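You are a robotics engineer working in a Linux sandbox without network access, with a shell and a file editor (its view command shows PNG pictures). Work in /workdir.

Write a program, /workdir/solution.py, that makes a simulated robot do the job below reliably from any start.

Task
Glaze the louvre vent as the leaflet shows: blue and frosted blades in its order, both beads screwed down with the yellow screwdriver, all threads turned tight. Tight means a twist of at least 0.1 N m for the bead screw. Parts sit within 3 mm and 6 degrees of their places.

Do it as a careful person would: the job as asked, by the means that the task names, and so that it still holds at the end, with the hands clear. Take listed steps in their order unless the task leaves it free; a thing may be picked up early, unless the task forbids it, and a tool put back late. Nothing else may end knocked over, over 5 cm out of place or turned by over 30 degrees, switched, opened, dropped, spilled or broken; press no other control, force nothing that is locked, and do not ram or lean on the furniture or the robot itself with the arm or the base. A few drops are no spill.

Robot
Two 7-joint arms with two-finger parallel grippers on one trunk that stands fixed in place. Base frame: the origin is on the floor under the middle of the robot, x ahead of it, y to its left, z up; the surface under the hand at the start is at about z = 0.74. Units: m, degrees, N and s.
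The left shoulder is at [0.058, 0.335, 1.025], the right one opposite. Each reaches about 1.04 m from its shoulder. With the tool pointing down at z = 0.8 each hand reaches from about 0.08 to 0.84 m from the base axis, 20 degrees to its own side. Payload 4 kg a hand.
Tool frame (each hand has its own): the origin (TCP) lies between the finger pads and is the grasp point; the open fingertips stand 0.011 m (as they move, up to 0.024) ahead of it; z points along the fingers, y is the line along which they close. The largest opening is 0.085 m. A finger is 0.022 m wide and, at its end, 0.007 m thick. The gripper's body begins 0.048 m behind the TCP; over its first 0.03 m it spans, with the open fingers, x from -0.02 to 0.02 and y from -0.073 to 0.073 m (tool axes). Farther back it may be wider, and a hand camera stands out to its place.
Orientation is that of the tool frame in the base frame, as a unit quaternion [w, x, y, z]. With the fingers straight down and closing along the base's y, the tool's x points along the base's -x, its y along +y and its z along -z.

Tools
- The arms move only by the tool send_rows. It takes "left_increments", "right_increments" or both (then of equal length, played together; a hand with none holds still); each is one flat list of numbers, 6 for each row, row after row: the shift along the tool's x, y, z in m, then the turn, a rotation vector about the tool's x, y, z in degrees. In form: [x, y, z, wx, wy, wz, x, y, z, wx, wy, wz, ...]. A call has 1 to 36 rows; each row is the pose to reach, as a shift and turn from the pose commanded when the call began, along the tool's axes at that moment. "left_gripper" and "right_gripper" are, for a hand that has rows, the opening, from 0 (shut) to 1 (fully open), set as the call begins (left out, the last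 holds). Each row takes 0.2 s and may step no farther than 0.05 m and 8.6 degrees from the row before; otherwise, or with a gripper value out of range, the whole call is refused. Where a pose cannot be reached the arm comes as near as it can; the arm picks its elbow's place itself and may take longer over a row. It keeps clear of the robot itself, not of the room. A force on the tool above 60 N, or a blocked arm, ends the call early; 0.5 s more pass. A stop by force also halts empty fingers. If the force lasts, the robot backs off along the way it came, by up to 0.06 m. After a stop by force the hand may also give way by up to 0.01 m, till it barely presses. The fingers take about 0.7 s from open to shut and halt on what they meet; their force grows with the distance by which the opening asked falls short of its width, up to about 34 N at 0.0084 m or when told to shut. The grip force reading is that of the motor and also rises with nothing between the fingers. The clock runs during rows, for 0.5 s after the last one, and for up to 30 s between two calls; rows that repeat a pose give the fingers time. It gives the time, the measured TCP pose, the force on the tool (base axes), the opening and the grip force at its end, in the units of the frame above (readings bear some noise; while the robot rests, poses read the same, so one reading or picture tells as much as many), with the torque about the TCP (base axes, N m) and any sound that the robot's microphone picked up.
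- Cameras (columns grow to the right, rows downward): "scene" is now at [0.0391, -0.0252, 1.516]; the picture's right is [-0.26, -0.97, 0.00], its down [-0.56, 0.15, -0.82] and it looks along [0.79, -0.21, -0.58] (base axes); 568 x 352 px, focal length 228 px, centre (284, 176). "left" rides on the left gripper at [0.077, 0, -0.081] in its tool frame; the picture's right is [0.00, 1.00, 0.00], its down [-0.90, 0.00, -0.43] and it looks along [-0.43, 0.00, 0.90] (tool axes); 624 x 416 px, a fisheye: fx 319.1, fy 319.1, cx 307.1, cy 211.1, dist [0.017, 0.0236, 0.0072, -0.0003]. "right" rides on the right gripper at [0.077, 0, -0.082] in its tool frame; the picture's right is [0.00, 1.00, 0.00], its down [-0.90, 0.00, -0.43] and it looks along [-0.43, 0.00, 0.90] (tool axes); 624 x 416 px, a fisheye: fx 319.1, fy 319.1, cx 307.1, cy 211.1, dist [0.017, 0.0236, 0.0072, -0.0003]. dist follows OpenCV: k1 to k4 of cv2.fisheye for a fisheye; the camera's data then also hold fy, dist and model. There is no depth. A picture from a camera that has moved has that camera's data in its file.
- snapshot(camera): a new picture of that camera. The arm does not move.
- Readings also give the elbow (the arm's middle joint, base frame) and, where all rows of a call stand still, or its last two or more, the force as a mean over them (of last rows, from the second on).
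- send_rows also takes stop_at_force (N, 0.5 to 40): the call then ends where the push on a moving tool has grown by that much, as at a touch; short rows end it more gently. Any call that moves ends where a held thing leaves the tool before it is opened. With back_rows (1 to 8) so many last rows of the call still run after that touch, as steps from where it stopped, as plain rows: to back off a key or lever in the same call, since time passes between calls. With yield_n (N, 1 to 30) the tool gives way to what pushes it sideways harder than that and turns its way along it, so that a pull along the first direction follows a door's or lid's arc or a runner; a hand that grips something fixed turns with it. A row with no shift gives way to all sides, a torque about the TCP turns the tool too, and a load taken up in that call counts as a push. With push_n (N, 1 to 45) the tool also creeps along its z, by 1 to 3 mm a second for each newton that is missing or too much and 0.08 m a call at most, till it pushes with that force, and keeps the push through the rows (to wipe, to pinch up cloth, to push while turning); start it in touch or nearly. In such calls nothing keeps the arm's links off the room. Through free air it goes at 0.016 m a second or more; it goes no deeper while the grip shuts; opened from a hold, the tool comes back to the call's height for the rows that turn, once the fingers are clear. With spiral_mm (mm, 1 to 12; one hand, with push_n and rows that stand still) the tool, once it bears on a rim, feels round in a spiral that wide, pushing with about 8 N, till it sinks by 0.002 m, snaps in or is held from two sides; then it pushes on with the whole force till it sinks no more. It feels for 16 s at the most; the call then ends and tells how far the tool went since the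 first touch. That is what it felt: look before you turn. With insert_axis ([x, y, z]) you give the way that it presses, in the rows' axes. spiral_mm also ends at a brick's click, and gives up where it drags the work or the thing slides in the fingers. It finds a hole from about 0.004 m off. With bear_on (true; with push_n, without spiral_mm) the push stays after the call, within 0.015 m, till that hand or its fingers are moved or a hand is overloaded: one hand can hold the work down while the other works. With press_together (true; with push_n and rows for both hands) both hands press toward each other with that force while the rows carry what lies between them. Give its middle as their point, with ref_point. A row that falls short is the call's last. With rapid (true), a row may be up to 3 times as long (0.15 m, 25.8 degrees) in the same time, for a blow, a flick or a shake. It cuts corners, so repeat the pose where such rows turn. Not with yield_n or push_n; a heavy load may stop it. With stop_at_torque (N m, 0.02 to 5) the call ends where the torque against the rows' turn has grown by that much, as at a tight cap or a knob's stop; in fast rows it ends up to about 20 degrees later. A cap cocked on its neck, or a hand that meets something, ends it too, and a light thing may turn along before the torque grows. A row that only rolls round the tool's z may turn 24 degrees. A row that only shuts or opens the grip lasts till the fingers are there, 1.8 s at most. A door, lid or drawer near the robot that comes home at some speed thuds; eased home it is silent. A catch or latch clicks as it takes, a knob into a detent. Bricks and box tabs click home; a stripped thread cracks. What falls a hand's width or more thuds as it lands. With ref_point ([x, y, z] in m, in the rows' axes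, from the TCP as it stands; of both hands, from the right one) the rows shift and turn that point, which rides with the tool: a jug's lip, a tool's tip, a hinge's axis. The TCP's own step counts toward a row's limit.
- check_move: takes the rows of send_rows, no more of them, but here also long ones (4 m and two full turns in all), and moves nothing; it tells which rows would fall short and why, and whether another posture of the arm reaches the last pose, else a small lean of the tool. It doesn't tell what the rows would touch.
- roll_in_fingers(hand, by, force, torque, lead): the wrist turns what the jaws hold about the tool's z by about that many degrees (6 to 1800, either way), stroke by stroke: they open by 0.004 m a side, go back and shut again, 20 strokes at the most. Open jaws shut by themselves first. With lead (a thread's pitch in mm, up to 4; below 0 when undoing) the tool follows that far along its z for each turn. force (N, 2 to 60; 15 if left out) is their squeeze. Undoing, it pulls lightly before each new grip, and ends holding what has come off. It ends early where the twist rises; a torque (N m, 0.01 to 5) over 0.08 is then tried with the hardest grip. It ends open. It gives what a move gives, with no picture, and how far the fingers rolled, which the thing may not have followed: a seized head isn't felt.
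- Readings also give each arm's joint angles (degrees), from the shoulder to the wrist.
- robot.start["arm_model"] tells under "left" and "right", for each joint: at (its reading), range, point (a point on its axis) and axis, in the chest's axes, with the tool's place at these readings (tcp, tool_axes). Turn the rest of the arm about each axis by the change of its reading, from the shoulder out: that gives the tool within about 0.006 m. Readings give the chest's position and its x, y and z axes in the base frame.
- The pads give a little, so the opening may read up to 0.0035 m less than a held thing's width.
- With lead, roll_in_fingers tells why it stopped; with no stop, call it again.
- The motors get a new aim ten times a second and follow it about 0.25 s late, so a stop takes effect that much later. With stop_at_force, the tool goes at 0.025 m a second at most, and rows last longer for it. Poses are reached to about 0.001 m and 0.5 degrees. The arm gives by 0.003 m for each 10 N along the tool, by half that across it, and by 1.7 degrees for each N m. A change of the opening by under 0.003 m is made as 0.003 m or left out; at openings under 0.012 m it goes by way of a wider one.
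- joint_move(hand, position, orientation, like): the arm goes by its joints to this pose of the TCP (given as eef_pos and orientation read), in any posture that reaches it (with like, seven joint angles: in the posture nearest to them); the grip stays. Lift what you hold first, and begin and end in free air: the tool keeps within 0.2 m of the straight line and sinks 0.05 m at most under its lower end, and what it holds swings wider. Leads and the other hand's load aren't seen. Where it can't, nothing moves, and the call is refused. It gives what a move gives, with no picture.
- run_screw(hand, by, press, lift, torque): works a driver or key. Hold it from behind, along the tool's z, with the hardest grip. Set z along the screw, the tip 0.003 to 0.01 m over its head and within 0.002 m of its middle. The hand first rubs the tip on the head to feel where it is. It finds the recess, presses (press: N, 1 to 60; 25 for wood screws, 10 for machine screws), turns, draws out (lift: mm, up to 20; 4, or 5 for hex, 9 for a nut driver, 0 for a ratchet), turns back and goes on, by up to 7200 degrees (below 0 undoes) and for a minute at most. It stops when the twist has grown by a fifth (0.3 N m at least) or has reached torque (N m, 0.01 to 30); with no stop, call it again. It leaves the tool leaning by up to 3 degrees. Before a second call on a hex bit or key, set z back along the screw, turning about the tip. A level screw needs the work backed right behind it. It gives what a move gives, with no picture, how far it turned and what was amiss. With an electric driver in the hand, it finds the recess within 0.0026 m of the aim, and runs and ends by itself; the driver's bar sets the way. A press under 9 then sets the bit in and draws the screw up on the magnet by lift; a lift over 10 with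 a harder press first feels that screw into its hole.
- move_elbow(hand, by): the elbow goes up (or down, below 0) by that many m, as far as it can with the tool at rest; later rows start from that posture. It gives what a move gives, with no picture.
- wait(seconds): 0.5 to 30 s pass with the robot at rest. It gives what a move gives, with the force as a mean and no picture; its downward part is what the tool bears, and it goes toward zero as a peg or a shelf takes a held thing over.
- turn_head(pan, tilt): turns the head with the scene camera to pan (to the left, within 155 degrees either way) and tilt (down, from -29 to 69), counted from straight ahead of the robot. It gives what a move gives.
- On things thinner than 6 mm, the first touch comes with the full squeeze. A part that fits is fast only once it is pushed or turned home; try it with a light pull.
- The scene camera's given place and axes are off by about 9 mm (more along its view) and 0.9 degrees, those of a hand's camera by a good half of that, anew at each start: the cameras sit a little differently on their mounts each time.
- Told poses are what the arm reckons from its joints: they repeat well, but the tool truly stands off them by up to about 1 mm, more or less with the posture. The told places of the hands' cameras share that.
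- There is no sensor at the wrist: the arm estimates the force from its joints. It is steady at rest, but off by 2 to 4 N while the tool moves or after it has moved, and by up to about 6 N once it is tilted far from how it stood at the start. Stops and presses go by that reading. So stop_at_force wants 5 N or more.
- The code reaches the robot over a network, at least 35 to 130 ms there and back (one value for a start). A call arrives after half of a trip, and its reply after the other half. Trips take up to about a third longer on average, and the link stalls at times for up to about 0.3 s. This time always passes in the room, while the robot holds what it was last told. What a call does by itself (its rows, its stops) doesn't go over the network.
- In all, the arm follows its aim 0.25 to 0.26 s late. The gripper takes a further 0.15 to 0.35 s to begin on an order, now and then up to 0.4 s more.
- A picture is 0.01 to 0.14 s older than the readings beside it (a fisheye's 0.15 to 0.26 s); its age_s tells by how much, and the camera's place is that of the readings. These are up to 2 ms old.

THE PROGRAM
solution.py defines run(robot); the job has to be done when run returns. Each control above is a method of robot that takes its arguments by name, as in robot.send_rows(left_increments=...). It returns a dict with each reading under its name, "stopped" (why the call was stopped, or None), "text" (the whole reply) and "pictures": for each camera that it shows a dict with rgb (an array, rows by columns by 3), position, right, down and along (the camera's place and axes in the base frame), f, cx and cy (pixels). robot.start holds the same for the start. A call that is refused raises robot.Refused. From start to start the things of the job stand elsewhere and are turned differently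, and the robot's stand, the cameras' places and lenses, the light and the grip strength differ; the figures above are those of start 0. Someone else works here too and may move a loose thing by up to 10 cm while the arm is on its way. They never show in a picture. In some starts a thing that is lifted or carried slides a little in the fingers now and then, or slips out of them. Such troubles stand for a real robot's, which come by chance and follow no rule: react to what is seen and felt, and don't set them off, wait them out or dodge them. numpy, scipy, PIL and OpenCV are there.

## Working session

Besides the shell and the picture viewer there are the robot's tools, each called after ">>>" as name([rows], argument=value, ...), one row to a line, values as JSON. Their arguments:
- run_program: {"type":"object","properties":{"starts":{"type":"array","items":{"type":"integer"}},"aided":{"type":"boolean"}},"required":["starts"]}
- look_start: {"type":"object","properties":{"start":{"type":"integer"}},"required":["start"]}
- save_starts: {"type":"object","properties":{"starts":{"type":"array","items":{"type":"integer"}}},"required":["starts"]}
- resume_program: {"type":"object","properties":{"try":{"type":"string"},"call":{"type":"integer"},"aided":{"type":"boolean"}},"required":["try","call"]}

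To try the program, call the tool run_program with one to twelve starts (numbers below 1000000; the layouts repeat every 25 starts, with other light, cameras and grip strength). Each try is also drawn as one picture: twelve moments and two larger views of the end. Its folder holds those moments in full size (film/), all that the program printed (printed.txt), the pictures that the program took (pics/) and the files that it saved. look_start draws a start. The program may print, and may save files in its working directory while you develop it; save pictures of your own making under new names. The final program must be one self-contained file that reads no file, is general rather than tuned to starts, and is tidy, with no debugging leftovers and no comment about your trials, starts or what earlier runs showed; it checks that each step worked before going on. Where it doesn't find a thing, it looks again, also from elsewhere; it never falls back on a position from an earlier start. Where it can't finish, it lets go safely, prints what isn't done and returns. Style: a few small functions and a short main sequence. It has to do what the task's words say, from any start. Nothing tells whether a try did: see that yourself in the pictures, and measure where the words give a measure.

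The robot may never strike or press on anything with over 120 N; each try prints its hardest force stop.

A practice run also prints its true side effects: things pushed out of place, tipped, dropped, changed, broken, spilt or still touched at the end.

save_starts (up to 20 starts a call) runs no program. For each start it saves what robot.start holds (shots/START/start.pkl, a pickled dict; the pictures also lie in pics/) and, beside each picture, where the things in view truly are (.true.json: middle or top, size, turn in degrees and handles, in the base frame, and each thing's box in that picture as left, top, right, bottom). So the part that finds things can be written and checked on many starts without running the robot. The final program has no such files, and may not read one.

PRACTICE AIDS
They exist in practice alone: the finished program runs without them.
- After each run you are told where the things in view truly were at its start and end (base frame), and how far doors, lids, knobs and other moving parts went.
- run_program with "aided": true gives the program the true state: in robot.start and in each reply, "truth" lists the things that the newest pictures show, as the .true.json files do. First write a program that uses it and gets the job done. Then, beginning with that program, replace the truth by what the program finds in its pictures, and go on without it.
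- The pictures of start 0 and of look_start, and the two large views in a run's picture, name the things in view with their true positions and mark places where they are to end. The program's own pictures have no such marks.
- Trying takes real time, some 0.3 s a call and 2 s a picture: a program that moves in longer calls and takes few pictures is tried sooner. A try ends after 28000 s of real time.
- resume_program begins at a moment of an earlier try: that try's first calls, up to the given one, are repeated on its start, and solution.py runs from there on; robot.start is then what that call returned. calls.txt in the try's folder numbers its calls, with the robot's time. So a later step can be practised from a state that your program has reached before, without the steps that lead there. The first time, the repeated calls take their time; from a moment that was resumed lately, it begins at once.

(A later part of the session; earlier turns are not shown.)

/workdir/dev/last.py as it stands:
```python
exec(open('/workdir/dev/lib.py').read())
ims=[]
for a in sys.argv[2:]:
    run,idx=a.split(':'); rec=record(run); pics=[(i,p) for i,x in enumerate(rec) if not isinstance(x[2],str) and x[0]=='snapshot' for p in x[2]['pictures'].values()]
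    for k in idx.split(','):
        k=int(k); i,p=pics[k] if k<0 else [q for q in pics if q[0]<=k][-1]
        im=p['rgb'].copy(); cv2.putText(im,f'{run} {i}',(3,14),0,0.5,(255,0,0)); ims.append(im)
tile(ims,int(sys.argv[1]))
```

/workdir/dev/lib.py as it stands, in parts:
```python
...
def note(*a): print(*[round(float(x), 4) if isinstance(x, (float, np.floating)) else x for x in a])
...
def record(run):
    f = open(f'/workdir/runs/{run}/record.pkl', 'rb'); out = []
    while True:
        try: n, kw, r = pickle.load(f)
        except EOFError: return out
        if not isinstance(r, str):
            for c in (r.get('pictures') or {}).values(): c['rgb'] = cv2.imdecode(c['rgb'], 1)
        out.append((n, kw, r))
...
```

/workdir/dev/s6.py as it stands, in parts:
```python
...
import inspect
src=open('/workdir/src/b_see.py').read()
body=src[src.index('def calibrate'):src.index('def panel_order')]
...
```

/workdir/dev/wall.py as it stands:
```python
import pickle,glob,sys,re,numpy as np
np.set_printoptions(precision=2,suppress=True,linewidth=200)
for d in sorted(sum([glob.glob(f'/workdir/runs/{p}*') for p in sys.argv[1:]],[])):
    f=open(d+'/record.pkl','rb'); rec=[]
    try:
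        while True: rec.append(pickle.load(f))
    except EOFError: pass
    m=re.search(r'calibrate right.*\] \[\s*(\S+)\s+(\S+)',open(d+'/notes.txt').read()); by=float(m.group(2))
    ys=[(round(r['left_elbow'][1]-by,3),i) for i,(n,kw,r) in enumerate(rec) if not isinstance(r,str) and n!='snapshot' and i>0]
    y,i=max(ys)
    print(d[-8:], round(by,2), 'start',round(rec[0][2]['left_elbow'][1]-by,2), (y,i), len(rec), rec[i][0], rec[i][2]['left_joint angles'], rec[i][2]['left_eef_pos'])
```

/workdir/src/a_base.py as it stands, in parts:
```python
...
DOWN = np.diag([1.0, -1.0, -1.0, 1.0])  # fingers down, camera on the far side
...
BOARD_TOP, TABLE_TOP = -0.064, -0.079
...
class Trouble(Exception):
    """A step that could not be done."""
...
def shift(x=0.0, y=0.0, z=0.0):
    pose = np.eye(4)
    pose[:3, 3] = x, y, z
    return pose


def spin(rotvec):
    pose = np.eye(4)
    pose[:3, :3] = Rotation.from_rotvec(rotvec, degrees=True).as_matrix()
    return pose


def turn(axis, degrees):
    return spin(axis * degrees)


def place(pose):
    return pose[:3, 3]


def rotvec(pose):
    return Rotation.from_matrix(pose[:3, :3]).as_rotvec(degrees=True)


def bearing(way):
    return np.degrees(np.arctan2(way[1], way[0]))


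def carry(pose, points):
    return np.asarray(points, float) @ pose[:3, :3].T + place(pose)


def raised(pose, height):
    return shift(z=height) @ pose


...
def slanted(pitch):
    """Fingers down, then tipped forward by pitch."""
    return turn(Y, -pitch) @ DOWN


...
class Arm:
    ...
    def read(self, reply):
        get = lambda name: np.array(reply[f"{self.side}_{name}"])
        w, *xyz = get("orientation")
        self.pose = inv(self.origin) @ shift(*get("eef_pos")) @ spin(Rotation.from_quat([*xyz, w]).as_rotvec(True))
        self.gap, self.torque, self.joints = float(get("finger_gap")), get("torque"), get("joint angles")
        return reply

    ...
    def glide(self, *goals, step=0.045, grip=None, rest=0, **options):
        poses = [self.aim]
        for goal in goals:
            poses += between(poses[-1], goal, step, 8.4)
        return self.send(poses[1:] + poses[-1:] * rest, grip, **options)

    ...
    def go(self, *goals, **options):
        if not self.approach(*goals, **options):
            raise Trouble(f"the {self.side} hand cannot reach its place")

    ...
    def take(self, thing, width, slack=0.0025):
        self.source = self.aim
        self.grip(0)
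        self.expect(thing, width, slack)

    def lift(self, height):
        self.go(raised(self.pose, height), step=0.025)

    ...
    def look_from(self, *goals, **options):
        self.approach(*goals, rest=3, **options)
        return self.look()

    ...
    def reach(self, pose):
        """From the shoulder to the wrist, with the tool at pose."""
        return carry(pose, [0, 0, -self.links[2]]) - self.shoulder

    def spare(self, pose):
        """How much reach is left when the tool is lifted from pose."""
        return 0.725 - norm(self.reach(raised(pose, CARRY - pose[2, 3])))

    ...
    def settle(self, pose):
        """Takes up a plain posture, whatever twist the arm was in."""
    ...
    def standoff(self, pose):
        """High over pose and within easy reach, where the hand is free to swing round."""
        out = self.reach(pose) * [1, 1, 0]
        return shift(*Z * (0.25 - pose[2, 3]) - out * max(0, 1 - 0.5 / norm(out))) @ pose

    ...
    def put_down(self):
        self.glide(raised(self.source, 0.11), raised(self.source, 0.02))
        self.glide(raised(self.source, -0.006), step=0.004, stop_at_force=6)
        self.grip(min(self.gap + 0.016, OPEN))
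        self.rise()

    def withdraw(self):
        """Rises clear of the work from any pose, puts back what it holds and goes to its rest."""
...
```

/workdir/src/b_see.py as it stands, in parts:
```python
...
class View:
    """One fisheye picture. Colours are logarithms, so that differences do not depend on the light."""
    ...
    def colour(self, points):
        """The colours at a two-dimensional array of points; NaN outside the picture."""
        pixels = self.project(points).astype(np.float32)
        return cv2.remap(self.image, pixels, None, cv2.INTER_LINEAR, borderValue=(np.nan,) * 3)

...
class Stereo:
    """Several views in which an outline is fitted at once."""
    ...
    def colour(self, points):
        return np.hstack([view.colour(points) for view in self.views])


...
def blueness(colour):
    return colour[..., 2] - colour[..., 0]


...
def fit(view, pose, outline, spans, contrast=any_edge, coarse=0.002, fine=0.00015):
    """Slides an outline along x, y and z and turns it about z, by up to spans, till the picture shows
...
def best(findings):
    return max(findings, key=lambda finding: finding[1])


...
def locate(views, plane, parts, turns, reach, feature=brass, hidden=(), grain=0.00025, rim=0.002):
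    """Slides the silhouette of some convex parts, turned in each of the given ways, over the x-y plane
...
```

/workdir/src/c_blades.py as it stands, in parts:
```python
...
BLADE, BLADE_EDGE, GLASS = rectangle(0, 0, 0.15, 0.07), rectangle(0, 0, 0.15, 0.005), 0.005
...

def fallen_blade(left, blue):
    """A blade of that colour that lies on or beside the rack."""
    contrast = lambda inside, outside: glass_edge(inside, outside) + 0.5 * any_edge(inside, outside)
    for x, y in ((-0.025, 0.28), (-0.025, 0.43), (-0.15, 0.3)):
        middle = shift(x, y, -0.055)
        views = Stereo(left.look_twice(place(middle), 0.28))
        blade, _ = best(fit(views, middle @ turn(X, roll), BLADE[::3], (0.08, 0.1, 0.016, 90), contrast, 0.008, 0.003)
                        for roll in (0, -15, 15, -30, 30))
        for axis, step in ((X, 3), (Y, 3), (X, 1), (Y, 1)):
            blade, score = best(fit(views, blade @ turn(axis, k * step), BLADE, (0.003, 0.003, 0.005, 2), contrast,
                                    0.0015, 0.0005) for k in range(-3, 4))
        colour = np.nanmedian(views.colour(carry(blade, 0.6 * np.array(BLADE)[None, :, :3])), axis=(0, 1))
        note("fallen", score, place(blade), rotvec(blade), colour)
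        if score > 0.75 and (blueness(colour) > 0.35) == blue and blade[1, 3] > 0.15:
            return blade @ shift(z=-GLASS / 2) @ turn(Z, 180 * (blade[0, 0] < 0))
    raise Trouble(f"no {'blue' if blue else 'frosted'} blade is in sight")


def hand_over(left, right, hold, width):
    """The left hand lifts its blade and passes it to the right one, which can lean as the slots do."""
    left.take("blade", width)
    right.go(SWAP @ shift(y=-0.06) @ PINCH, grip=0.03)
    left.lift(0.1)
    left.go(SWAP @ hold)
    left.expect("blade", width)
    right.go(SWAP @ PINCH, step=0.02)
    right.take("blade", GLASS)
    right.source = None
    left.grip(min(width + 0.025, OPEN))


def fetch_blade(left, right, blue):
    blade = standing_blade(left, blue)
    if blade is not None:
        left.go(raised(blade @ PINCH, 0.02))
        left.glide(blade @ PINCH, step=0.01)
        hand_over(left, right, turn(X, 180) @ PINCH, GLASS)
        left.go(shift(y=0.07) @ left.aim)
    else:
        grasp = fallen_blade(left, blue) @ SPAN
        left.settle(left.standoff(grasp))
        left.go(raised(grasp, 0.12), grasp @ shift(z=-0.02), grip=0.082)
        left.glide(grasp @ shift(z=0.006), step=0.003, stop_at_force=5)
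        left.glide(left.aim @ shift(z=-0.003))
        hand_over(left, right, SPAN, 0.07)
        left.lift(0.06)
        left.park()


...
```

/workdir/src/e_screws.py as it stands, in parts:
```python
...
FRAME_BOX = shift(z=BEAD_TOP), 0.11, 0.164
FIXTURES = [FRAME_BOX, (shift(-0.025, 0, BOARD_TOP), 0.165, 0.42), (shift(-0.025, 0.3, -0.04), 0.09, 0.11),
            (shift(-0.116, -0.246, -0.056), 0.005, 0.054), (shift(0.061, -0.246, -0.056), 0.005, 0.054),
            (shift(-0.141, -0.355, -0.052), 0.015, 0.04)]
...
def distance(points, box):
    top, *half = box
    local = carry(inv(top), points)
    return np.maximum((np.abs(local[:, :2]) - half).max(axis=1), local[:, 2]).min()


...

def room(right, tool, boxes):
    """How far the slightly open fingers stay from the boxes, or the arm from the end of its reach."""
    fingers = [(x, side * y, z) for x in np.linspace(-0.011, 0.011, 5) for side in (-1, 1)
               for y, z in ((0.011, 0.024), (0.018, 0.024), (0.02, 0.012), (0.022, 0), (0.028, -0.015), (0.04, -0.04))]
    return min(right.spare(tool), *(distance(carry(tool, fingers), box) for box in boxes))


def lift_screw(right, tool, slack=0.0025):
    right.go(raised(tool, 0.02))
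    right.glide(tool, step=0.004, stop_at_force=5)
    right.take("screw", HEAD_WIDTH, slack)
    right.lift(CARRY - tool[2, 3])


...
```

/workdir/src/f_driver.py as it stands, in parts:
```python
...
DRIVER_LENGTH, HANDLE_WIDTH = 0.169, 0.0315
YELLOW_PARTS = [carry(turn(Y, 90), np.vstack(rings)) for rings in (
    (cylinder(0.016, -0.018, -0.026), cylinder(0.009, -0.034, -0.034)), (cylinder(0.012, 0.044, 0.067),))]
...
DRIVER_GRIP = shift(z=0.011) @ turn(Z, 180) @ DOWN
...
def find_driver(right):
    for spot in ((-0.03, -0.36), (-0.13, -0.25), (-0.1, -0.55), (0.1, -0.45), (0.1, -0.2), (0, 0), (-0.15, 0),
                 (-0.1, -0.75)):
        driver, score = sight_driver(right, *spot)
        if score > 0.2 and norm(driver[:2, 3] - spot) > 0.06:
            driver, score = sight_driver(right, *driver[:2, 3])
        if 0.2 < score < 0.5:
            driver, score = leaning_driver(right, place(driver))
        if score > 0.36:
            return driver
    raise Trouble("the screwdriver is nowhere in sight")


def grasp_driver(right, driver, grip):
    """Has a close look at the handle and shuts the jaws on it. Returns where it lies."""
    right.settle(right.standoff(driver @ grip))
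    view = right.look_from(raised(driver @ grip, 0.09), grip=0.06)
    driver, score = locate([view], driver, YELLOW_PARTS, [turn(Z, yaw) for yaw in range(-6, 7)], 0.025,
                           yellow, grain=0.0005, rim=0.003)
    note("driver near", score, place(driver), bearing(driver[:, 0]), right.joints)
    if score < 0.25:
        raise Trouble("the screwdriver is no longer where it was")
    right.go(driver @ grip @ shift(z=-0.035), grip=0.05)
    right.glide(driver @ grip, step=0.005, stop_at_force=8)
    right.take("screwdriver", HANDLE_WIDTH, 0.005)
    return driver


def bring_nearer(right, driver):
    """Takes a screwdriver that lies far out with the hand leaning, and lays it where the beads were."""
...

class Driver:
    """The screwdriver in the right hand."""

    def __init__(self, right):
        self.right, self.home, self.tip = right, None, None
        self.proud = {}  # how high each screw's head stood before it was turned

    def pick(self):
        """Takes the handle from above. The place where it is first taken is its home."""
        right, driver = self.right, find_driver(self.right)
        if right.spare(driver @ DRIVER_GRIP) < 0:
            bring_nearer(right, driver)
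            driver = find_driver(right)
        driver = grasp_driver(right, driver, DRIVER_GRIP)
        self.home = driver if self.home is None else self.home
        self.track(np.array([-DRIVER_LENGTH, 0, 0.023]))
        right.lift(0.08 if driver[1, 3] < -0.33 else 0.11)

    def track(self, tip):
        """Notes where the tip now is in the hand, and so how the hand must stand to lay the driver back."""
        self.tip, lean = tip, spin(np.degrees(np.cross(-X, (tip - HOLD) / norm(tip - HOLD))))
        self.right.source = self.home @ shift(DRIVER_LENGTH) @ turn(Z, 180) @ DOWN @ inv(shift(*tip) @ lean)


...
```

```bash
cd /workdir; for s in 147 141 146 134; do echo == $s; grep -E "K |displace|fallen|driver|sight|leaning|TROUBLE|repick|upright|MISS|GAP" runs/041_start$s/notes.txt | cut -c1-150 | awk 'NR<=34'; done; python dev/wall.py 041
```

```text
== 147
[0|0] K 0
[123|55] fallen 0.7798 [-0.0355  0.2829 -0.0707] [ 2.9999 -0.9998 -0.0262] [4.2409 4.3013 4.4574]
[133|57] MISS left [-0.0022  0.0004  0.0145] [ 2.4298 -0.4989 -0.303 ] [ 19.5  53.1  36.2  81.1 -34.4  55.5  25. ]
[134|58] MISS left [-0.0037 -0.001   0.0136] [ 2.8918 -1.1982 -0.7392] [ 19.   52.8  35.3  81.6 -34.7  54.4  25.9]
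[136|59] TROUBLE refetch stopped in row 1 (left hand): the force on the tool passed its limit at 64 N (the readings are from after the stop); the comm
[148|67] fallen 0.8062 [-0.0275  0.2709 -0.0279] [-17.   0.   0.] [4.0823 4.1856 4.4024]
[158|69] MISS left [-0.0004  0.0075  0.0118] [-1.1288 -0.3685  0.1572] [ 10.4  53.9  39.6  74.8 -49.2  72.5  38.1]
[159|70] MISS left [-0.0016  0.0022  0.0076] [-0.2048 -0.2719  0.2875] [ 10.1  54.1  38.8  74.7 -49.8  72.5  38. ]
[160|71] MISS left [-0.0018  0.0023  0.006 ] [-1.1288 -0.839   0.2028] [ 10.9  53.8  39.1  75.7 -49.6  71.   37.9]
[160|71] TROUBLE refetch the left hand cannot reach its place
[172|79] fallen 0.7846 [-0.0314  0.2832 -0.0708] [ 2.9939 -1.0179 -0.0271] [4.106  4.2352 4.4572]
[182|83] fallen 0.7216 [-0.0196  0.4278 -0.0566] [-29.   0.   0.] [5.3063 5.3162 5.2252]
[191|87] fallen 0.5157 [-0.0502  0.2799 -0.0706] [-11.       0.0368   0.4401] [4.4948 4.4973 4.5867]
[191|87] TROUBLE refetch no frosted blade is in sight
[267|135] sight 0.6437
[267|135] driver 0.6925 0.1116 [-0.05  -0.36  -0.049] 0.0 0.0
[280|138] driver near 0.5193 [-0.0485 -0.358  -0.049 ] 0.0 [-15.5  56.1 -41.5  61.2  34.8  73.9 158.4]
[310|151] sight 0.2885
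[310|151] driver 0.4985 0.079 [-0.05  -0.221 -0.049] 36.0 0.0
[312|153] sight 0.3756
[312|153] driver 0.3302 0.0534 [-0.055 -0.213 -0.049] 16.0 0.0
[317|157] leaning 0.4346 [-0.027 -0.149 -0.015] -72.0 20.0
[317|157] leaning 0.53 [-0.025 -0.147 -0.019] -72.0 15.0
[317|157] driver 0.5629 0.1009 [-0.025 -0.147 -0.019] -72.0 -0.2588
[328|160] driver near 0.5391 [-0.024  -0.1467 -0.019 ] -70.9647 [  3.9  64.9 -39.   33.7  19.8  86.4  84.8]
[335|164] repicked 0.0339
[348|169] upright [-32.2  48.8 -44.  126.2   9.2 -70.3  28.9]
[387|179] sight 0.6278
[387|179] driver 0.5468 0.0993 [-0.046 -0.357 -0.049] 0.0 0.0
[387|179] driver back [0.0025 0.001  0.    ] 0.0
== 141
[0|0] K 1
[124|55] fallen 0.7441 [-0.0302  0.2819 -0.07  ] [2. 0. 0.] [4.5259 4.5175 4.6021]
[133|59] fallen 0.5278 [-0.0201  0.3794 -0.0156] [-31.   0.   0.] [4.8164 4.5012 4.3019]
[142|63] fallen 0.4299 [-0.0694  0.2683 -0.0211] [-28.9999  -0.0869  -0.3537] [4.4445 4.438  4.5439]
[142|63] TROUBLE refetch no frosted blade is in sight
[158|71] fallen 0.7453 [-0.0328  0.2819 -0.071 ] [0. 0. 0.] [4.5457 4.5634 4.6351]
[168|75] fallen 0.7662 [-0.023   0.4725 -0.0748] [0.     0.     6.8902] [5.5778 5.5778 5.4955]
[182|80] GAP 0.0
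[182|80] TROUBLE refetch the left hand does not hold the blade
[194|88] fallen 0.7856 [-0.0328  0.2819 -0.071 ] [ 1.     -0.003  -0.3467] [4.5563 4.5449 4.6387]
[204|90] MISS left [-0.0021 -0.0007  0.012 ] [ 2.1455 -0.9197 -0.2962] [ 23.2  53.7  35.9  79.8 -35.8  57.1  21.2]
[206|91] MISS left [-0.0031 -0.0015  0.0104] [ 2.6037 -1.0344 -0.2952] [ 22.7  53.8  35.4  79.7 -36.   56.8  21.5]
[206|92] MISS left [-0.0035 -0.0004  0.0113] [ 1.6871 -1.0352 -0.4098] [ 23.3  53.9  35.8  79.5 -35.3  56.9  20.7]
[206|92] TROUBLE refetch the left hand cannot reach its place
[208|93] MISS left [ 0.0076 -0.0212 -0.031 ] [-6.7393  3.2444 -0.4467] [ 37.9  38.6  49.3  84.8 -26.9  54.4  12.9]
[279|141] sight 0.6362
[279|141] driver 0.7028 0.1027 [-0.048 -0.359 -0.049] 0.0 0.0
[292|144] driver near 0.4767 [-0.0465 -0.3585 -0.049 ] 0.0 [-23.8  60.8 -55.3  60.3  46.9  79.1 157.1]
[321|157] sight 0.0567
[321|157] driver 0.1192 0.1111 [-0.164 -0.347 -0.049] -124.0 0.0
[323|159] sight 0.0684
[323|159] driver 0.2214 0.0763 [-0.179 -0.371 -0.049] 56.0 0.0
[326|161] sight 0.0915
[326|161] driver 0.4674 0.4899 [-0.152 -0.41  -0.064] 164.0 0.0
[328|163] sight 0.0172
[328|163] driver 0.2443 0.0495 [ 0.044 -0.324 -0.064] 84.0 0.0
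[331|165] sight 0.1691
[331|165] driver 0.4893 0.1316 [-0.037 -0.06  -0.049] 100.0 0.0
[333|167] sight 0.5675
[333|167] driver 0.7092 0.1095 [-0.085 -0.061  0.025] 12.0 0.0
[335|169] sight 0.5485
[335|169] driver 0.8366 0.0845 [-0.082 -0.06   0.025] 12.0 0.0
[349|172] driver near 0.4747 [-0.0813 -0.0583  0.025 ] 10.0 [ 11.7  56.3 -41.9  44.2  33.4  88.  152.5]
[356|176] repicked 0.0333
== 146
[0|0] K 2
[116|48] TROUBLE displace blade stopped in row 5 (left hand): the force on the tool passed its limit at 60 N (the readings are from after the stop); t
[140|62] fallen 0.7764 [-0.0348  0.2819 -0.071 ] [0. 0. 0.] [4.2768 4.4967 4.7293]
[149|66] fallen 0.5965 [-0.0285  0.3666 -0.0259] [-12.   0.   0.] [5.0369 5.0101 4.6664]
[158|70] fallen 0.3875 [-0.0657  0.2643 -0.0068] [-32.9996   1.37     0.7569] [4.2973 4.4499 4.5506]
[158|70] TROUBLE refetch no frosted blade is in sight
[174|78] fallen 0.7544 [-0.0353  0.2819 -0.0695] [0. 0. 0.] [4.2664 4.4553 4.743 ]
[183|82] fallen 0.5999 [-0.029   0.3671 -0.026 ] [-13.   0.   0.] [5.0116 4.9885 4.6366]
[192|86] fallen 0.3924 [-0.0707  0.2677 -0.0207] [-29.      -0.0049  -0.0406] [4.2256 4.4474 4.6004]
[192|86] TROUBLE refetch no frosted blade is in sight
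[208|94] fallen 0.7715 [-0.035   0.2814 -0.072 ] [0. 0. 0.] [4.2256 4.4246 4.7046]
[218|98] fallen 0.5979 [-0.0285  0.3675 -0.0247] [-13.   0.   0.] [4.9689 4.9427 4.6111]
[227|102] fallen 0.3934 [-0.0667  0.2673 -0.0205] [-29.9999   0.0803   0.2996] [4.2117 4.3904 4.4043]
[227|102] TROUBLE refetch no frosted blade is in sight
[262|125] TROUBLE far bead the bead does not lie on its pins
[287|140] GAP 0.0
[287|140] TROUBLE far bead the right hand does not hold the bead
[291|142] TROUBLE far bead stopped (right hand): the held thing left the tool; the commanded pose is now the measured one
[333|167] sight 0.6569
[333|167] driver 0.5181 0.1055 [-0.048 -0.36  -0.049] 0.0 0.0
[345|170] driver near 0.4447 [-0.045  -0.3585 -0.049 ] 1.0 [-21.4  66.6 -53.8  41.9  47.6  86.3 168.6]
[382|183] sight 0.3598
[382|183] driver 0.7899 0.1378 [-0.089 -0.249 -0.049] 84.0 0.0
[384|185] sight 0.5179
[384|185] driver 0.9081 0.1108 [-0.086 -0.251 -0.049] 80.0 0.0
[392|188] driver near 0.1685 [-0.0954 -0.2239 -0.049 ] 80.0 [ -14.1   58.   -43.2   57.5   37.    76.2 -122.8]
[392|188] TROUBLE repick the screwdriver is no longer where it was
[405|194] sight 0.398
[405|194] driver 0.7984 0.0665 [-0.087 -0.249 -0.049] 88.0 0.0
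[407|196] sight 0.5244
[407|196] driver 0.8858 0.1301 [-0.086 -0.251 -0.049] 80.0 0.0
[415|199] driver near 0.1985 [-0.0878 -0.2466 -0.049 ] 86.0 [ -14.1   58.   -43.    57.3   36.6   76.2 -122.4]
[415|199] TROUBLE repick the screwdriver is no longer where it was
[428|205] sight 0.3958
== 134
[0|0] K 3
[125|55] fallen 0.7248 [-0.0366  0.2807 -0.0685] [ 0.      0.     -0.0937] [4.1703 4.4018 4.5687]
[134|59] fallen 0.6882 [-0.025   0.4214 -0.0552] [-31.9961  -1.0707  -0.0584] [5.2877 5.2879 5.2303]
[143|63] fallen 0.2854 [-0.0643  0.2773 -0.0393] [  7.2326   5.2958 -90.2177] [4.9412 4.7913 4.5669]
[143|63] TROUBLE refetch no frosted blade is in sight
[160|71] fallen 0.6769 [-0.0361  0.2804 -0.0674] [3. 0. 0.] [4.2778 4.4076 4.6001]
[169|75] fallen 0.6894 [-0.025   0.4214 -0.0551] [-30.9965  -1.0584  -0.0286] [5.2824 5.2831 5.2231]
[178|79] fallen 0.3467 [-0.0758  0.2674 -0.0194] [-29.9999  -0.0803  -0.2996] [4.3364 4.3559 4.5714]
[178|79] TROUBLE refetch no frosted blade is in sight
[194|87] fallen 0.7158 [-0.0361  0.2807 -0.0685] [ 1.     -0.0008 -0.0937] [4.2119 4.4035 4.5803]
[204|91] fallen 0.6799 [-0.025   0.4211 -0.0555] [-30.9961  -1.0693  -0.0677] [5.2998 5.3016 5.2424]
[213|95] fallen 0.3028 [-0.0595  0.2764 -0.0395] [  8.7479   3.5074 -86.8456] [4.952  4.814  4.5347]
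[213|95] TROUBLE refetch no frosted blade is in sight
[289|143] sight 0.6353
[289|143] driver 0.6024 0.1009 [-0.049 -0.359 -0.049] 0.0 0.0
[302|146] driver near 0.4546 [-0.0465 -0.359  -0.049 ] 1.0 [-21.3  66.7 -54.2  42.1  48.1  86.4 168.6]
[331|159] sight 0.2775
[331|159] driver 0.4984 0.2118 [-0.063 -0.226 -0.049] 72.0 0.0
[333|161] sight 0.3239
[333|161] driver 0.085 0.1187 [-0.098 -0.167 -0.049] -16.0 0.0
[338|165] leaning 0.3843 [-0.038 -0.131 -0.015] -108.0 20.0
[338|165] leaning 0.5345 [-0.039 -0.131 -0.015] -99.0 20.0
[338|165] driver 0.415 0.0586 [-0.039 -0.131 -0.015] -99.0 -0.342
[347|168] driver near 0.4672 [-0.0387 -0.1325 -0.0155] -100.0642 [ -8.9  60.7 -39.4  45.3  15.5  73.6  66.7]
[348|169] MISS right [-0.0036 -0.0003  0.0043] [ 0.2763 -0.1832  0.2405] [-10.9  63.1 -38.6  50.7  15.9  66.5  67.5]
[349|170] MISS right [-0.0033 -0.0004  0.0039] [-0.3572 -0.4724 -0.0483] [-10.9  63.7 -38.8  49.7  15.5  67.4  67.8]
[350|171] MISS right [-0.0034 -0.0003  0.0038] [-0.0266 -0.1688  0.0981] [-10.7  63.4 -38.6  50.1  15.7  67.   67.7]
[350|171] TROUBLE repick the right hand cannot reach its place
[364|177] sight 0.2761
[364|177] driver 0.4992 0.1812 [-0.063 -0.224 -0.049] 72.0 0.0
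[366|179] sight 0.3582
[366|179] driver 0.519 0.1808 [-0.062 -0.235 -0.049] 72.0 0.0
[371|183] leaning 0.3043 [-0.042 -0.135  0.   ] -108.0 -0.0
[371|183] leaning 0.469 [-0.039 -0.133 -0.012] -102.0 15.0
start134 -0.05 start 0.42 (0.49, 38) 287 send_rows [-16.5, 60.3, -58.3, 71.1, 21.0, 37.5, 29.0] [0.7213, 0.0476, 0.9318]
start141 -0.0 start 0.38 (0.512, 38) 194 send_rows [-28.7, 60.3, -67.2, 83.5, 30.5, 35.2, 23.2] [0.6786, 0.1056, 0.9312]
start146 -0.05 start 0.4 (0.493, 38) 258 send_rows [-16.7, 59.9, -57.1, 71.0, 18.7, 37.9, 30.7] [0.7214, 0.0536, 0.9314]
start147 0.05 start 0.31 (0.497, 38) 182 send_rows [-34.3, 62.1, -71.4, 85.1, 34.2, 37.8, 23.2] [0.6738, 0.1444, 0.9316]
```

```bash
cd /workdir; sed -n '/|102\] TROUBLE/,/|167\]/p' runs/041_start146/notes.txt | cut -c1-170; python dev/last.py 3 041_start146:118,125,132,137,148,152
```

```text
[227|102] TROUBLE refetch no frosted blade is in sight
[233|103] EXTRA [('stops so far', '2, the hardest at 60 N')]
[233|104] EXTRA [('stops so far', '2, the hardest at 60 N')]
[234|105] EXTRA [('stops so far', '2, the hardest at 60 N')]
[235|106] EXTRA [('stops so far', '2, the hardest at 60 N')]
[237|107] EXTRA [('stops so far', '2, the hardest at 60 N')]
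[237|108] bead -0.2 0.4463 [-0.0253 -0.2155 -0.046 ] -0.1116
[239|109] EXTRA [('stops so far', '2, the hardest at 60 N')]
[239|110] bead near 0.997 [-0.0249 -0.2156 -0.0452] 0.0284 [-10.9  41.4 -30.1  92.3  46.3  32.7 -44.5]
[240|111] EXTRA [('stops so far', '2, the hardest at 60 N')]
[242|112] EXTRA [('stops so far', '2, the hardest at 60 N')]
[243|113] EXTRA [('stops so far', '2, the hardest at 60 N')]
[245|114] EXTRA [('stops so far', '2, the hardest at 60 N')]
[248|115] EXTRA [('stops so far', '2, the hardest at 60 N')]
[248|116] bead held 0.8035 [ 0.0002 -0.0013 -0.0012] [-0.0037  1.     -0.4235]
[254|117] EXTRA [('stops so far', '2, the hardest at 60 N')]
[254|118] bead held 0.5939 [-0.0002  0.      0.    ] [-0.  0. -0.]
[254|118] holes 18 0.9996 [ 0.0008 -0.0006  0.0011] 0.1492
[255|119] EXTRA [('stops so far', '2, the hardest at 60 N')]
[256|120] EXTRA [('stops so far', '2, the hardest at 60 N')]
[258|121] EXTRA [('stops so far', '2, the hardest at 60 N')]
[258|121] STOP stopped in row 6 (right hand): the force on the tool changed by as much as was asked; the commanded pose now l
[258|121] bead down [-0.0004 -0.0001  0.0026] [0.58 0.07 0.02] [ -4.7  79.1 -70.5  29.1  48.7  65.4  76.1]
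[259|122] EXTRA [('stops so far', '2, the hardest at 60 N')]
[260|123] EXTRA [('stops so far', '2, the hardest at 60 N')]
[262|124] EXTRA [('stops so far', '2, the hardest at 60 N')]
[262|125] bead seat 1 0.9905 [0.     0.001  0.0048] -0.3298
[262|125] TROUBLE far bead the bead does not lie on its pins
[265|126] EXTRA [('stops so far', '2, the hardest at 60 N')]
[266|127] EXTRA [('stops so far', '2, the hardest at 60 N')]
[268|128] EXTRA [('stops so far', '2, the hardest at 60 N')]
[273|129] EXTRA [('stops so far', '2, the hardest at 60 N')]
[273|130] EXTRA [('stops so far', '2, the hardest at 60 N')]
[274|131] EXTRA [('stops so far', '2, the hardest at 60 N')]
[275|132] EXTRA [('stops so far', '2, the hardest at 60 N')]
[276|133] EXTRA [('stops so far', '2, the hardest at 60 N')]
[280|134] EXTRA [('stops so far', '2, the hardest at 60 N')]
[280|135] bead seat 1 0.9901 [-0.      0.0009  0.0048] -0.4419
[282|136] EXTRA [('stops so far', '2, the hardest at 60 N')]
[282|137] bead near 0.9908 [0.0808 0.0005 0.016 ] 90.2801 [ -0.1  73.5 -66.9  18.8  43.7  74.5  77.8]
[284|138] EXTRA [('stops so far', '2, the hardest at 60 N')]
[286|139] EXTRA [('stops so far', '2, the hardest at 60 N')]
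[287|140] EXTRA [('stops so far', '2, the hardest at 60 N')]
[287|140] GAP 0.0
[287|140] TROUBLE far bead the right hand does not hold the bead
[290|141] EXTRA [('stops so far', '2, the hardest at 60 N')]
[291|142] EXTRA [('stops so far', '2, the hardest at 60 N')]
[291|142] STOP stopped (right hand): the held thing left the tool; the commanded pose is now the measured one
[291|142] TROUBLE far bead stopped (right hand): the held thing left the tool; the commanded pose is now the measured one
[293|143] EXTRA [('stops so far', '2, the hardest at 60 N')]
[294|144] EXTRA [('stops so far', '2, the hardest at 60 N')]
[297|145] EXTRA [('stops so far', '2, the hardest at 60 N')]
[298|146] EXTRA [('stops so far', '2, the hardest at 60 N')]
[300|147] EXTRA [('stops so far', '2, the hardest at 60 N')]
[300|148] bead -0.2 0.2427 [-0.0818 -0.1625 -0.046 ] 3.5212
[300|148] bead -0.26 0.488 [-0.0266 -0.2748 -0.046 ] -0.2231
[302|149] EXTRA [('stops so far', '2, the hardest at 60 N')]
[302|150] bead near 0.9931 [-0.0263 -0.2747 -0.0454] -0.1671 [-19.3  41.6 -32.3  92.8  44.4  31.3 -36.4]
[303|151] EXTRA [('stops so far', '2, the hardest at 60 N')]
[305|152] EXTRA [('stops so far', '2, the hardest at 60 N')]
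[307|153] EXTRA [('stops so far', '2, the hardest at 60 N')]
[309|154] EXTRA [('stops so far', '2, the hardest at 60 N')]
[312|155] EXTRA [('stops so far', '2, the hardest at 60 N')]
[312|156] bead held 0.8844 [-0.0001 -0.001   0.001 ] [ 0.0027 -1.     -0.3147]
[318|157] EXTRA [('stops so far', '2, the hardest at 60 N')]
[318|158] bead held 0.5032 [-0.0002  0.      0.    ] [-0.  0.  0.]
[318|158] holes 0 0.9996 [-0.0006 -0.0001  0.0013] -0.1469
[320|159] EXTRA [('stops so far', '2, the hardest at 60 N')]
[321|160] EXTRA [('stops so far', '2, the hardest at 60 N')]
[323|161] EXTRA [('stops so far', '2, the hardest at 60 N')]
[323|161] STOP stopped in row 6 (right hand): the force on the tool changed by as much as was asked; the commanded pose now l
[323|161] bead down [-0.0002 -0.0002  0.0012] [ 0.35  0.02 -0.03] [-14.   71.6 -68.5  57.3  42.7  68.7  56.9]
[325|162] EXTRA [('stops so far', '2, the hardest at 60 N')]
[326|163] EXTRA [('stops so far', '2, the hardest at 60 N')]
[328|164] EXTRA [('stops so far', '2, the hardest at 60 N')]
[328|165] bead seat -1 0.9892 [-0.0001 -0.      0.0018] -0.056
[333|166] EXTRA [('stops so far', '2, the hardest at 60 N')]
[333|167] sight 0.6569
```

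View /workdir/pics/b.png

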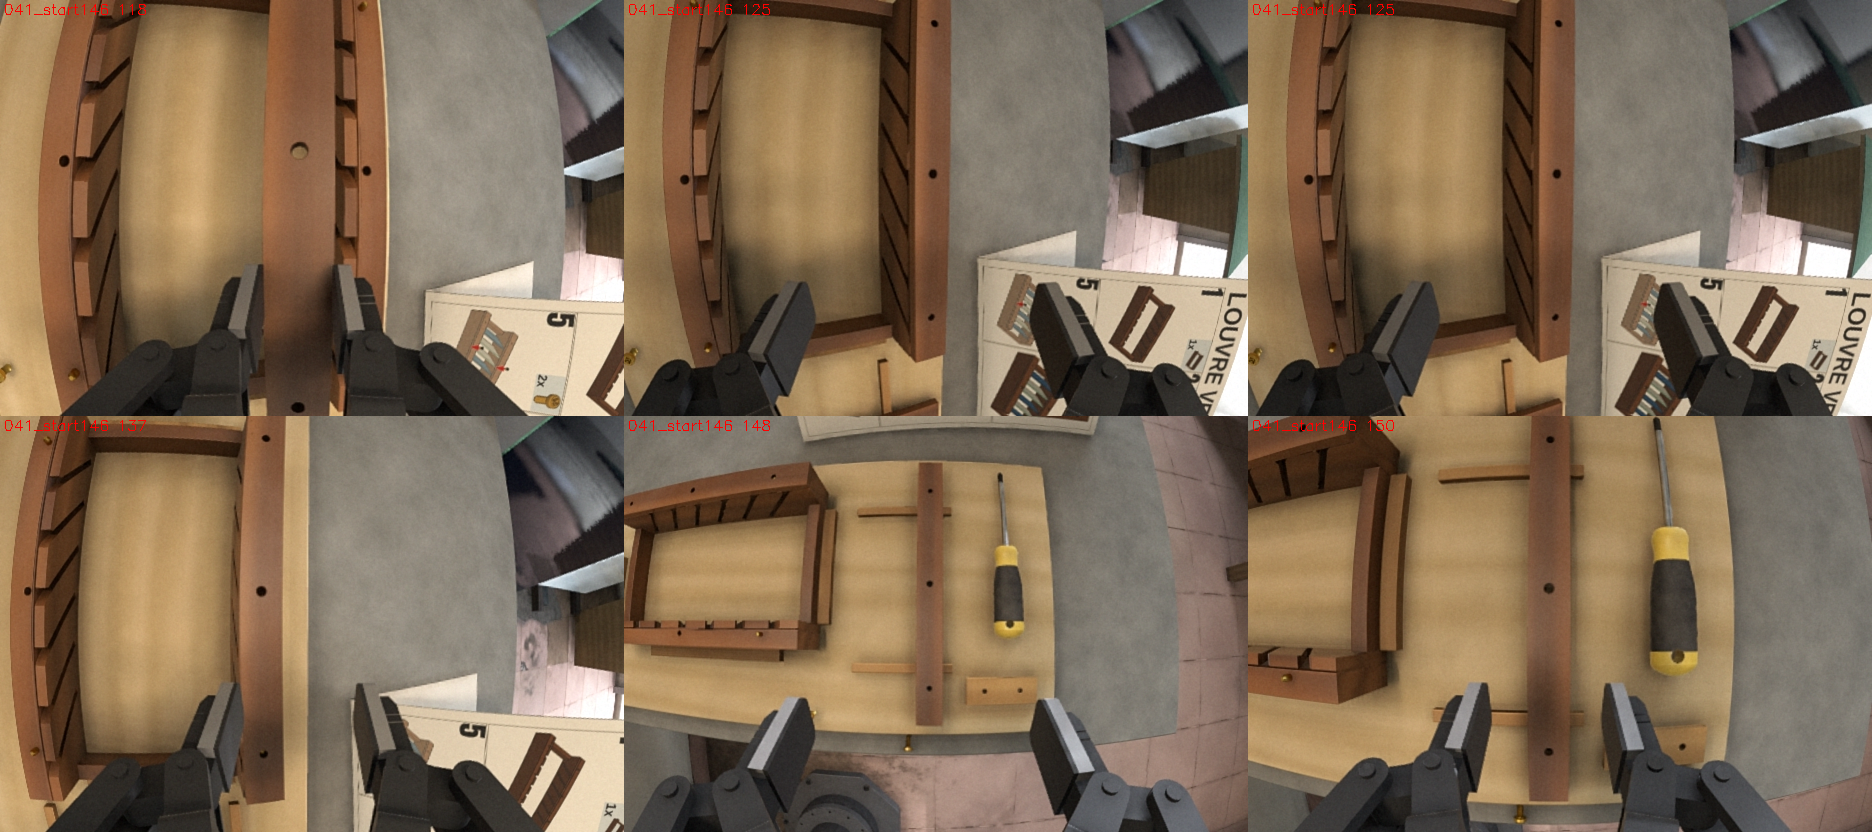

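```bash
cd /workdir; python - <<'E'
def sub(f,a,b):
    s=open(f).read(); assert s.count(a)==1,(f,a,s.count(a)); open(f,'w').write(s.replace(a,b))
def cut(f,a,b,new):
    s=open(f).read(); i=s.index(a); j=s.index(b,i); open(f,'w').write(s[:i]+new+s[j:])
A,B,C,E_,F='src/a_base.py','src/b_see.py','src/c_blades.py','src/e_screws.py','src/f_driver.py'
cut(C,'def fallen_blade','def hand_over','''def fallen_blade(left, blue):
    """A blade of that colour that lies on or beside the rack, with its whole face in view."""
    shade = blueness if blue else lambda colour: colour[..., 2]
    contrast = lambda inside, outside: np.tanh((shade(inside) - shade(outside)) / 0.4)
    face = np.array([[(x, y, 0) for x in np.linspace(-0.065, 0.065, 9) for y in np.linspace(-0.028, 0.028, 15)]])
    for x, y in ((-0.025, 0.28), (-0.025, 0.43), (-0.15, 0.3)):
        middle = shift(x, y, -0.055)
        views = Stereo(left.look_twice(place(middle), 0.28))
        blade, _ = best(fit(views, middle @ turn(X, roll), BLADE[::3], (0.08, 0.1, 0.016, 90), contrast, 0.008, 0.003)
                        for roll in (0, -15, 15, -30, 30))
        for axis, step in ((X, 3), (Y, 3), (X, 1), (Y, 1)):
            blade, score = best(fit(views, blade @ turn(axis, k * step), BLADE, (0.003, 0.003, 0.005, 2), contrast,
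                                    0.0015, 0.0005) for k in range(-3, 4))
        colours = views.colour(carry(blade, face))
        glass = blueness(colours) > 0.1 if blue else (blueness(colours) > -0.3) & (blueness(colours) < 0.25)
        note("fallen", score, place(blade), rotvec(blade), glass.mean(), np.nanpercentile(blueness(colours), [5, 50, 95]))
        if score > 0.55 and glass.mean() > 0.85 and blade[1, 3] > 0.15:
            return blade @ shift(z=-GLASS / 2) @ turn(Z, 180 * (blade[0, 0] < 0))
    raise Trouble(f"no {'blue' if blue else 'frosted'} blade is in sight")


''')
sub(C,'''        left.go(raised(grasp, 0.12), grasp @ shift(z=-0.02), grip=0.082)
        left.glide(grasp @ shift(z=0.006), step=0.003, stop_at_force=5)
''','''        left.go(grasp @ shift(z=-0.09), grip=0.08)
        left.glide(grasp @ shift(z=0.006), step=0.004, stop_at_force=7)
''')
cut(E_,'def room(','def lift_screw','''def room(right, tool, boxes, opening=0.022):
    """How far the open fingers stay from the boxes, or the arm from the end of its reach."""
    fingers = [(x, side * (opening / 2 + y), z) for x in np.linspace(-0.011, 0.011, 5) for side in (-1, 1)
               for y, z in ((0, 0.024), (0.007, 0.024), (0.009, 0.012), (0.011, 0), (0.017, -0.015), (0.029, -0.04))]
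    return min(right.spare(tool), *(distance(carry(tool, fingers), box) for box in boxes))


''')
sub(F,"if 0.2 < score < 0.5:","if 0.2 < score < 0.58:")
cut(F,'def grasp_driver','class Driver','''def grasp_driver(right, driver, grip, slack=0.005):
    """Has a close look at the handle and shuts the jaws on it. Returns where it lies."""
    right.settle(right.standoff(driver @ grip))
    view = right.look_from(raised(driver @ grip, 0.09), grip=0.06)
    driver, score = locate([view], driver, YELLOW_PARTS, [turn(Z, yaw) for yaw in range(-6, 7)], 0.025,
                           yellow, grain=0.0005, rim=0.003)
    note("driver near", score, place(driver), bearing(driver[:, 0]), right.joints)
    if score < 0.25:
        raise Trouble("the screwdriver is no longer where it was")
    right.go(raised(driver @ grip, 0.05), grip=0.05)
    right.glide(driver @ grip, step=0.005, stop_at_force=8)
    right.take("screwdriver", HANDLE_WIDTH, slack)
    return driver


def driver_into_open(right, driver):
    """Takes a screwdriver that leans, or lies hemmed in or far out, in whichever way the hand can,
    and lays it where the beads were."""
    grips = [shift(x) @ turn(Z, yaw) @ turn(X, roll) @ slanted(lean) @ shift(z=-0.011) for x in (0, 0.055)
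             for lean in (0, 15, 30) for roll in (0, -15, 15, -30, 30) for yaw in (180, 0)]
    grip = max(grips, key=lambda grip: min(room(right, raised(driver @ grip, 0.012), FIXTURES[:2], 0.05), 0.008))
    note("open grip", place(grip), rotvec(grip @ DOWN), room(right, raised(driver @ grip, 0.012), FIXTURES[:2], 0.05))
    heading = turn(Z, bearing(grasp_driver(right, driver, grip, 0.012)[:, 0]))
    right.source = shift(-0.04, -0.33, BOARD_TOP + 0.015) @ heading @ shift(-0.05) @ grip
    right.lift(0.08)
    right.put_down()
    right.withdraw()


''')
sub(F,'''        if right.spare(driver @ DRIVER_GRIP) < 0:
            bring_nearer(right, driver)
''','''        if abs(driver[2, 0]) > 0.1 or room(right, driver @ DRIVER_GRIP, [FRAME_BOX], 0.05) < 0:
            driver_into_open(right, driver)
''')
E
cat > dev/vw.py <<'E'
exec(open('/workdir/dev/lib.py').read())
import re
_R={}
def views_of(run, idxs, side):
    rec=_R.setdefault(run,None) or record(run); _R[run]=rec; t=open(f'/workdir/runs/{run}/notes.txt').read()
    m=re.search(r'calibrate '+side+r' \S+ \S+ \[(.*?)\] \[(.*?)\] (\S+)',t); v=np.array(m.group(1).split(),float); o=np.array(m.group(2).split(),float)
    origin=shift(*o)@turn(Z,float(m.group(3))); mount=shift(*v[:3]/1000)@spin(v[3:6])
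    pics=[(i,p) for i,x in enumerate(rec) if not isinstance(x[2],str) and x[0]=='snapshot' for p in x[2]['pictures'].values()]
    return [View([q for q in pics if q[0]<=k][-1][1],origin,mount) for k in idxs]
class Fake:
    def __init__(s,v): s.v=list(v)
    def look_twice(s,*a):
        if not s.v: raise Trouble('out')
        return s.v.pop(0)
E
python - <<'E'
exec(open('/workdir/dev/vw.py').read())
for run,ks in (('040_start172',[159]),('041_start147',[79,83,87]),('041_start141',[55,59,63]),('041_start141',[71,75]),('041_start146',[62,66,70]),('041_start134',[55,59,63])):
  for blue in (False,True):
    print(run,blue)
    try: fallen_blade(Fake([views_of(run,[k-2,k],'left') for k in ks]),blue)
    except Trouble as t: print(' ',t)
E
python dev/last.py 3 041_start141:57,59,73,75 041_start134:57,59
```

```text
040_start172 False
fallen 0.8796 [-0.0245  0.2379 -0.0428] [-1.     -0.0057  0.6533] 1.0 [0.0211 0.0312 0.0378]
040_start172 True
fallen 0.5764 [-0.025   0.238  -0.0427] [-1.9942 -0.9771  0.6704] 0.0 [0.0209 0.0314 0.0381]
  out
041_start147 False
fallen 0.4476 [-0.0334  0.1798 -0.0782] [13.9994 -1.0858  0.567 ] 0.0778 [-0.657  -0.4455 -0.2077]
fallen 0.7606 [-0.0201  0.4288 -0.0556] [-32.   0.   0.] 1.0 [-0.086  -0.0808 -0.0754]
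041_start147 True
fallen 0.5136 [-0.0282  0.281  -0.0674] [11.9966 -1.0326  0.2407] 0.5259 [-0.6742  0.119   0.6369]
fallen 0.4536 [-0.0251  0.3512 -0.0439] [-9.     -0.0272 -0.346 ] 0.4074 [-0.7009 -0.4482  0.6194]
fallen 0.3397 [-0.0494  0.28   -0.0716] [-11.       0.0433   0.2094] 0.3481 [-0.6942 -0.3882  0.4713]
  no blue blade is in sight
041_start141 False
fallen 0.5115 [-0.0321  0.183  -0.06  ] [14.9994  1.085  -0.5585] 0.0852 [-0.8521 -0.4883 -0.0884]
fallen 0.903 [-0.0235  0.4726 -0.0738] [0.     0.     6.7965] 1.0 [-0.1891 -0.0942 -0.0022]
041_start141 True
fallen 0.5321 [-0.0328  0.2824 -0.071 ] [ 0.      0.     -0.3467] 0.3 [-0.8502 -0.0694  0.3773]
fallen 0.4631 [-0.0259  0.3386 -0.0652] [-27.   0.   0.] 0.3815 [-0.85   -0.5251  0.4933]
fallen 0.2531 [-0.0719  0.2679 -0.0197] [-30.      -0.014   -0.0524] 0.2111 [-0.865  -0.1631  0.3992]
  no blue blade is in sight
041_start141 False
fallen 0.4862 [-0.026   0.3234 -0.0667] [30.  0.  0.] 0.2519 [-0.8426 -0.3379  0.3325]
fallen 0.9066 [-0.023   0.4726 -0.0748] [0.     0.     6.7965] 1.0 [-0.1279 -0.0814 -0.0332]
041_start141 True
fallen 0.5324 [-0.0328  0.2819 -0.071 ] [0. 0. 0.] 0.3 [-0.8461 -0.0811  0.3648]
fallen 0.4788 [-0.0244  0.339  -0.0642] [-23.9999  -0.0726  -0.3416] 0.3852 [-0.8489 -0.5651  0.4977]
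  out
041_start146 False
fallen 0.4621 [-0.0111  0.3228 -0.0671] [29.  0.  0.] 0.4259 [-0.6953 -0.1682  0.651 ]
fallen 0.4819 [ 0.0001  0.3853 -0.058 ] [-14.   0.   0.] 0.4259 [-0.7186 -0.3892  0.1093]
fallen 0.4103 [-0.1565  0.2076  0.0006] [  2.2597 -11.8741 -89.4398] 0.0 [-0.5378 -0.4869 -0.4361]
  no frosted blade is in sight
041_start146 True
fallen 0.5596 [-0.035  0.282 -0.071] [-1.      0.0017 -0.1957] 0.5556 [-0.7106  0.2674  0.6716]
fallen 0.4195 [-0.028   0.3666 -0.0259] [-12.   0.   0.] 0.3296 [-0.7149 -0.084   0.7492]
fallen 0.2569 [-0.0536  0.2669 -0.0192] [-30.9999   0.0938   0.3382] 0.5222 [-0.7406  0.3236  0.6988]
  no blue blade is in sight
041_start134 False
fallen 0.4376 [-0.0279  0.3233 -0.0657] [28.  0.  0.] 0.4481 [-0.6742 -0.1588  0.6078]
fallen 0.7387 [-0.025   0.4213 -0.0563] [-31.9927  -1.1675  -0.396 ] 1.0 [-0.0627 -0.0574 -0.0502]
041_start134 True
fallen 0.4879 [-0.0366  0.2805 -0.0679] [ 3.     -0.0091  0.3466] 0.5778 [-0.6741  0.1815  0.6233]
fallen 0.4123 [-0.0269  0.3236 -0.0564] [16.9876  1.0895 -0.5001] 0.5037 [-0.6691  0.3512  0.7554]
fallen 0.2359 [-0.075   0.2649 -0.0049] [-33.9549   2.3797   0.4982] 0.4556 [-0.687   0.1852  0.6052]
  no blue blade is in sight
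```

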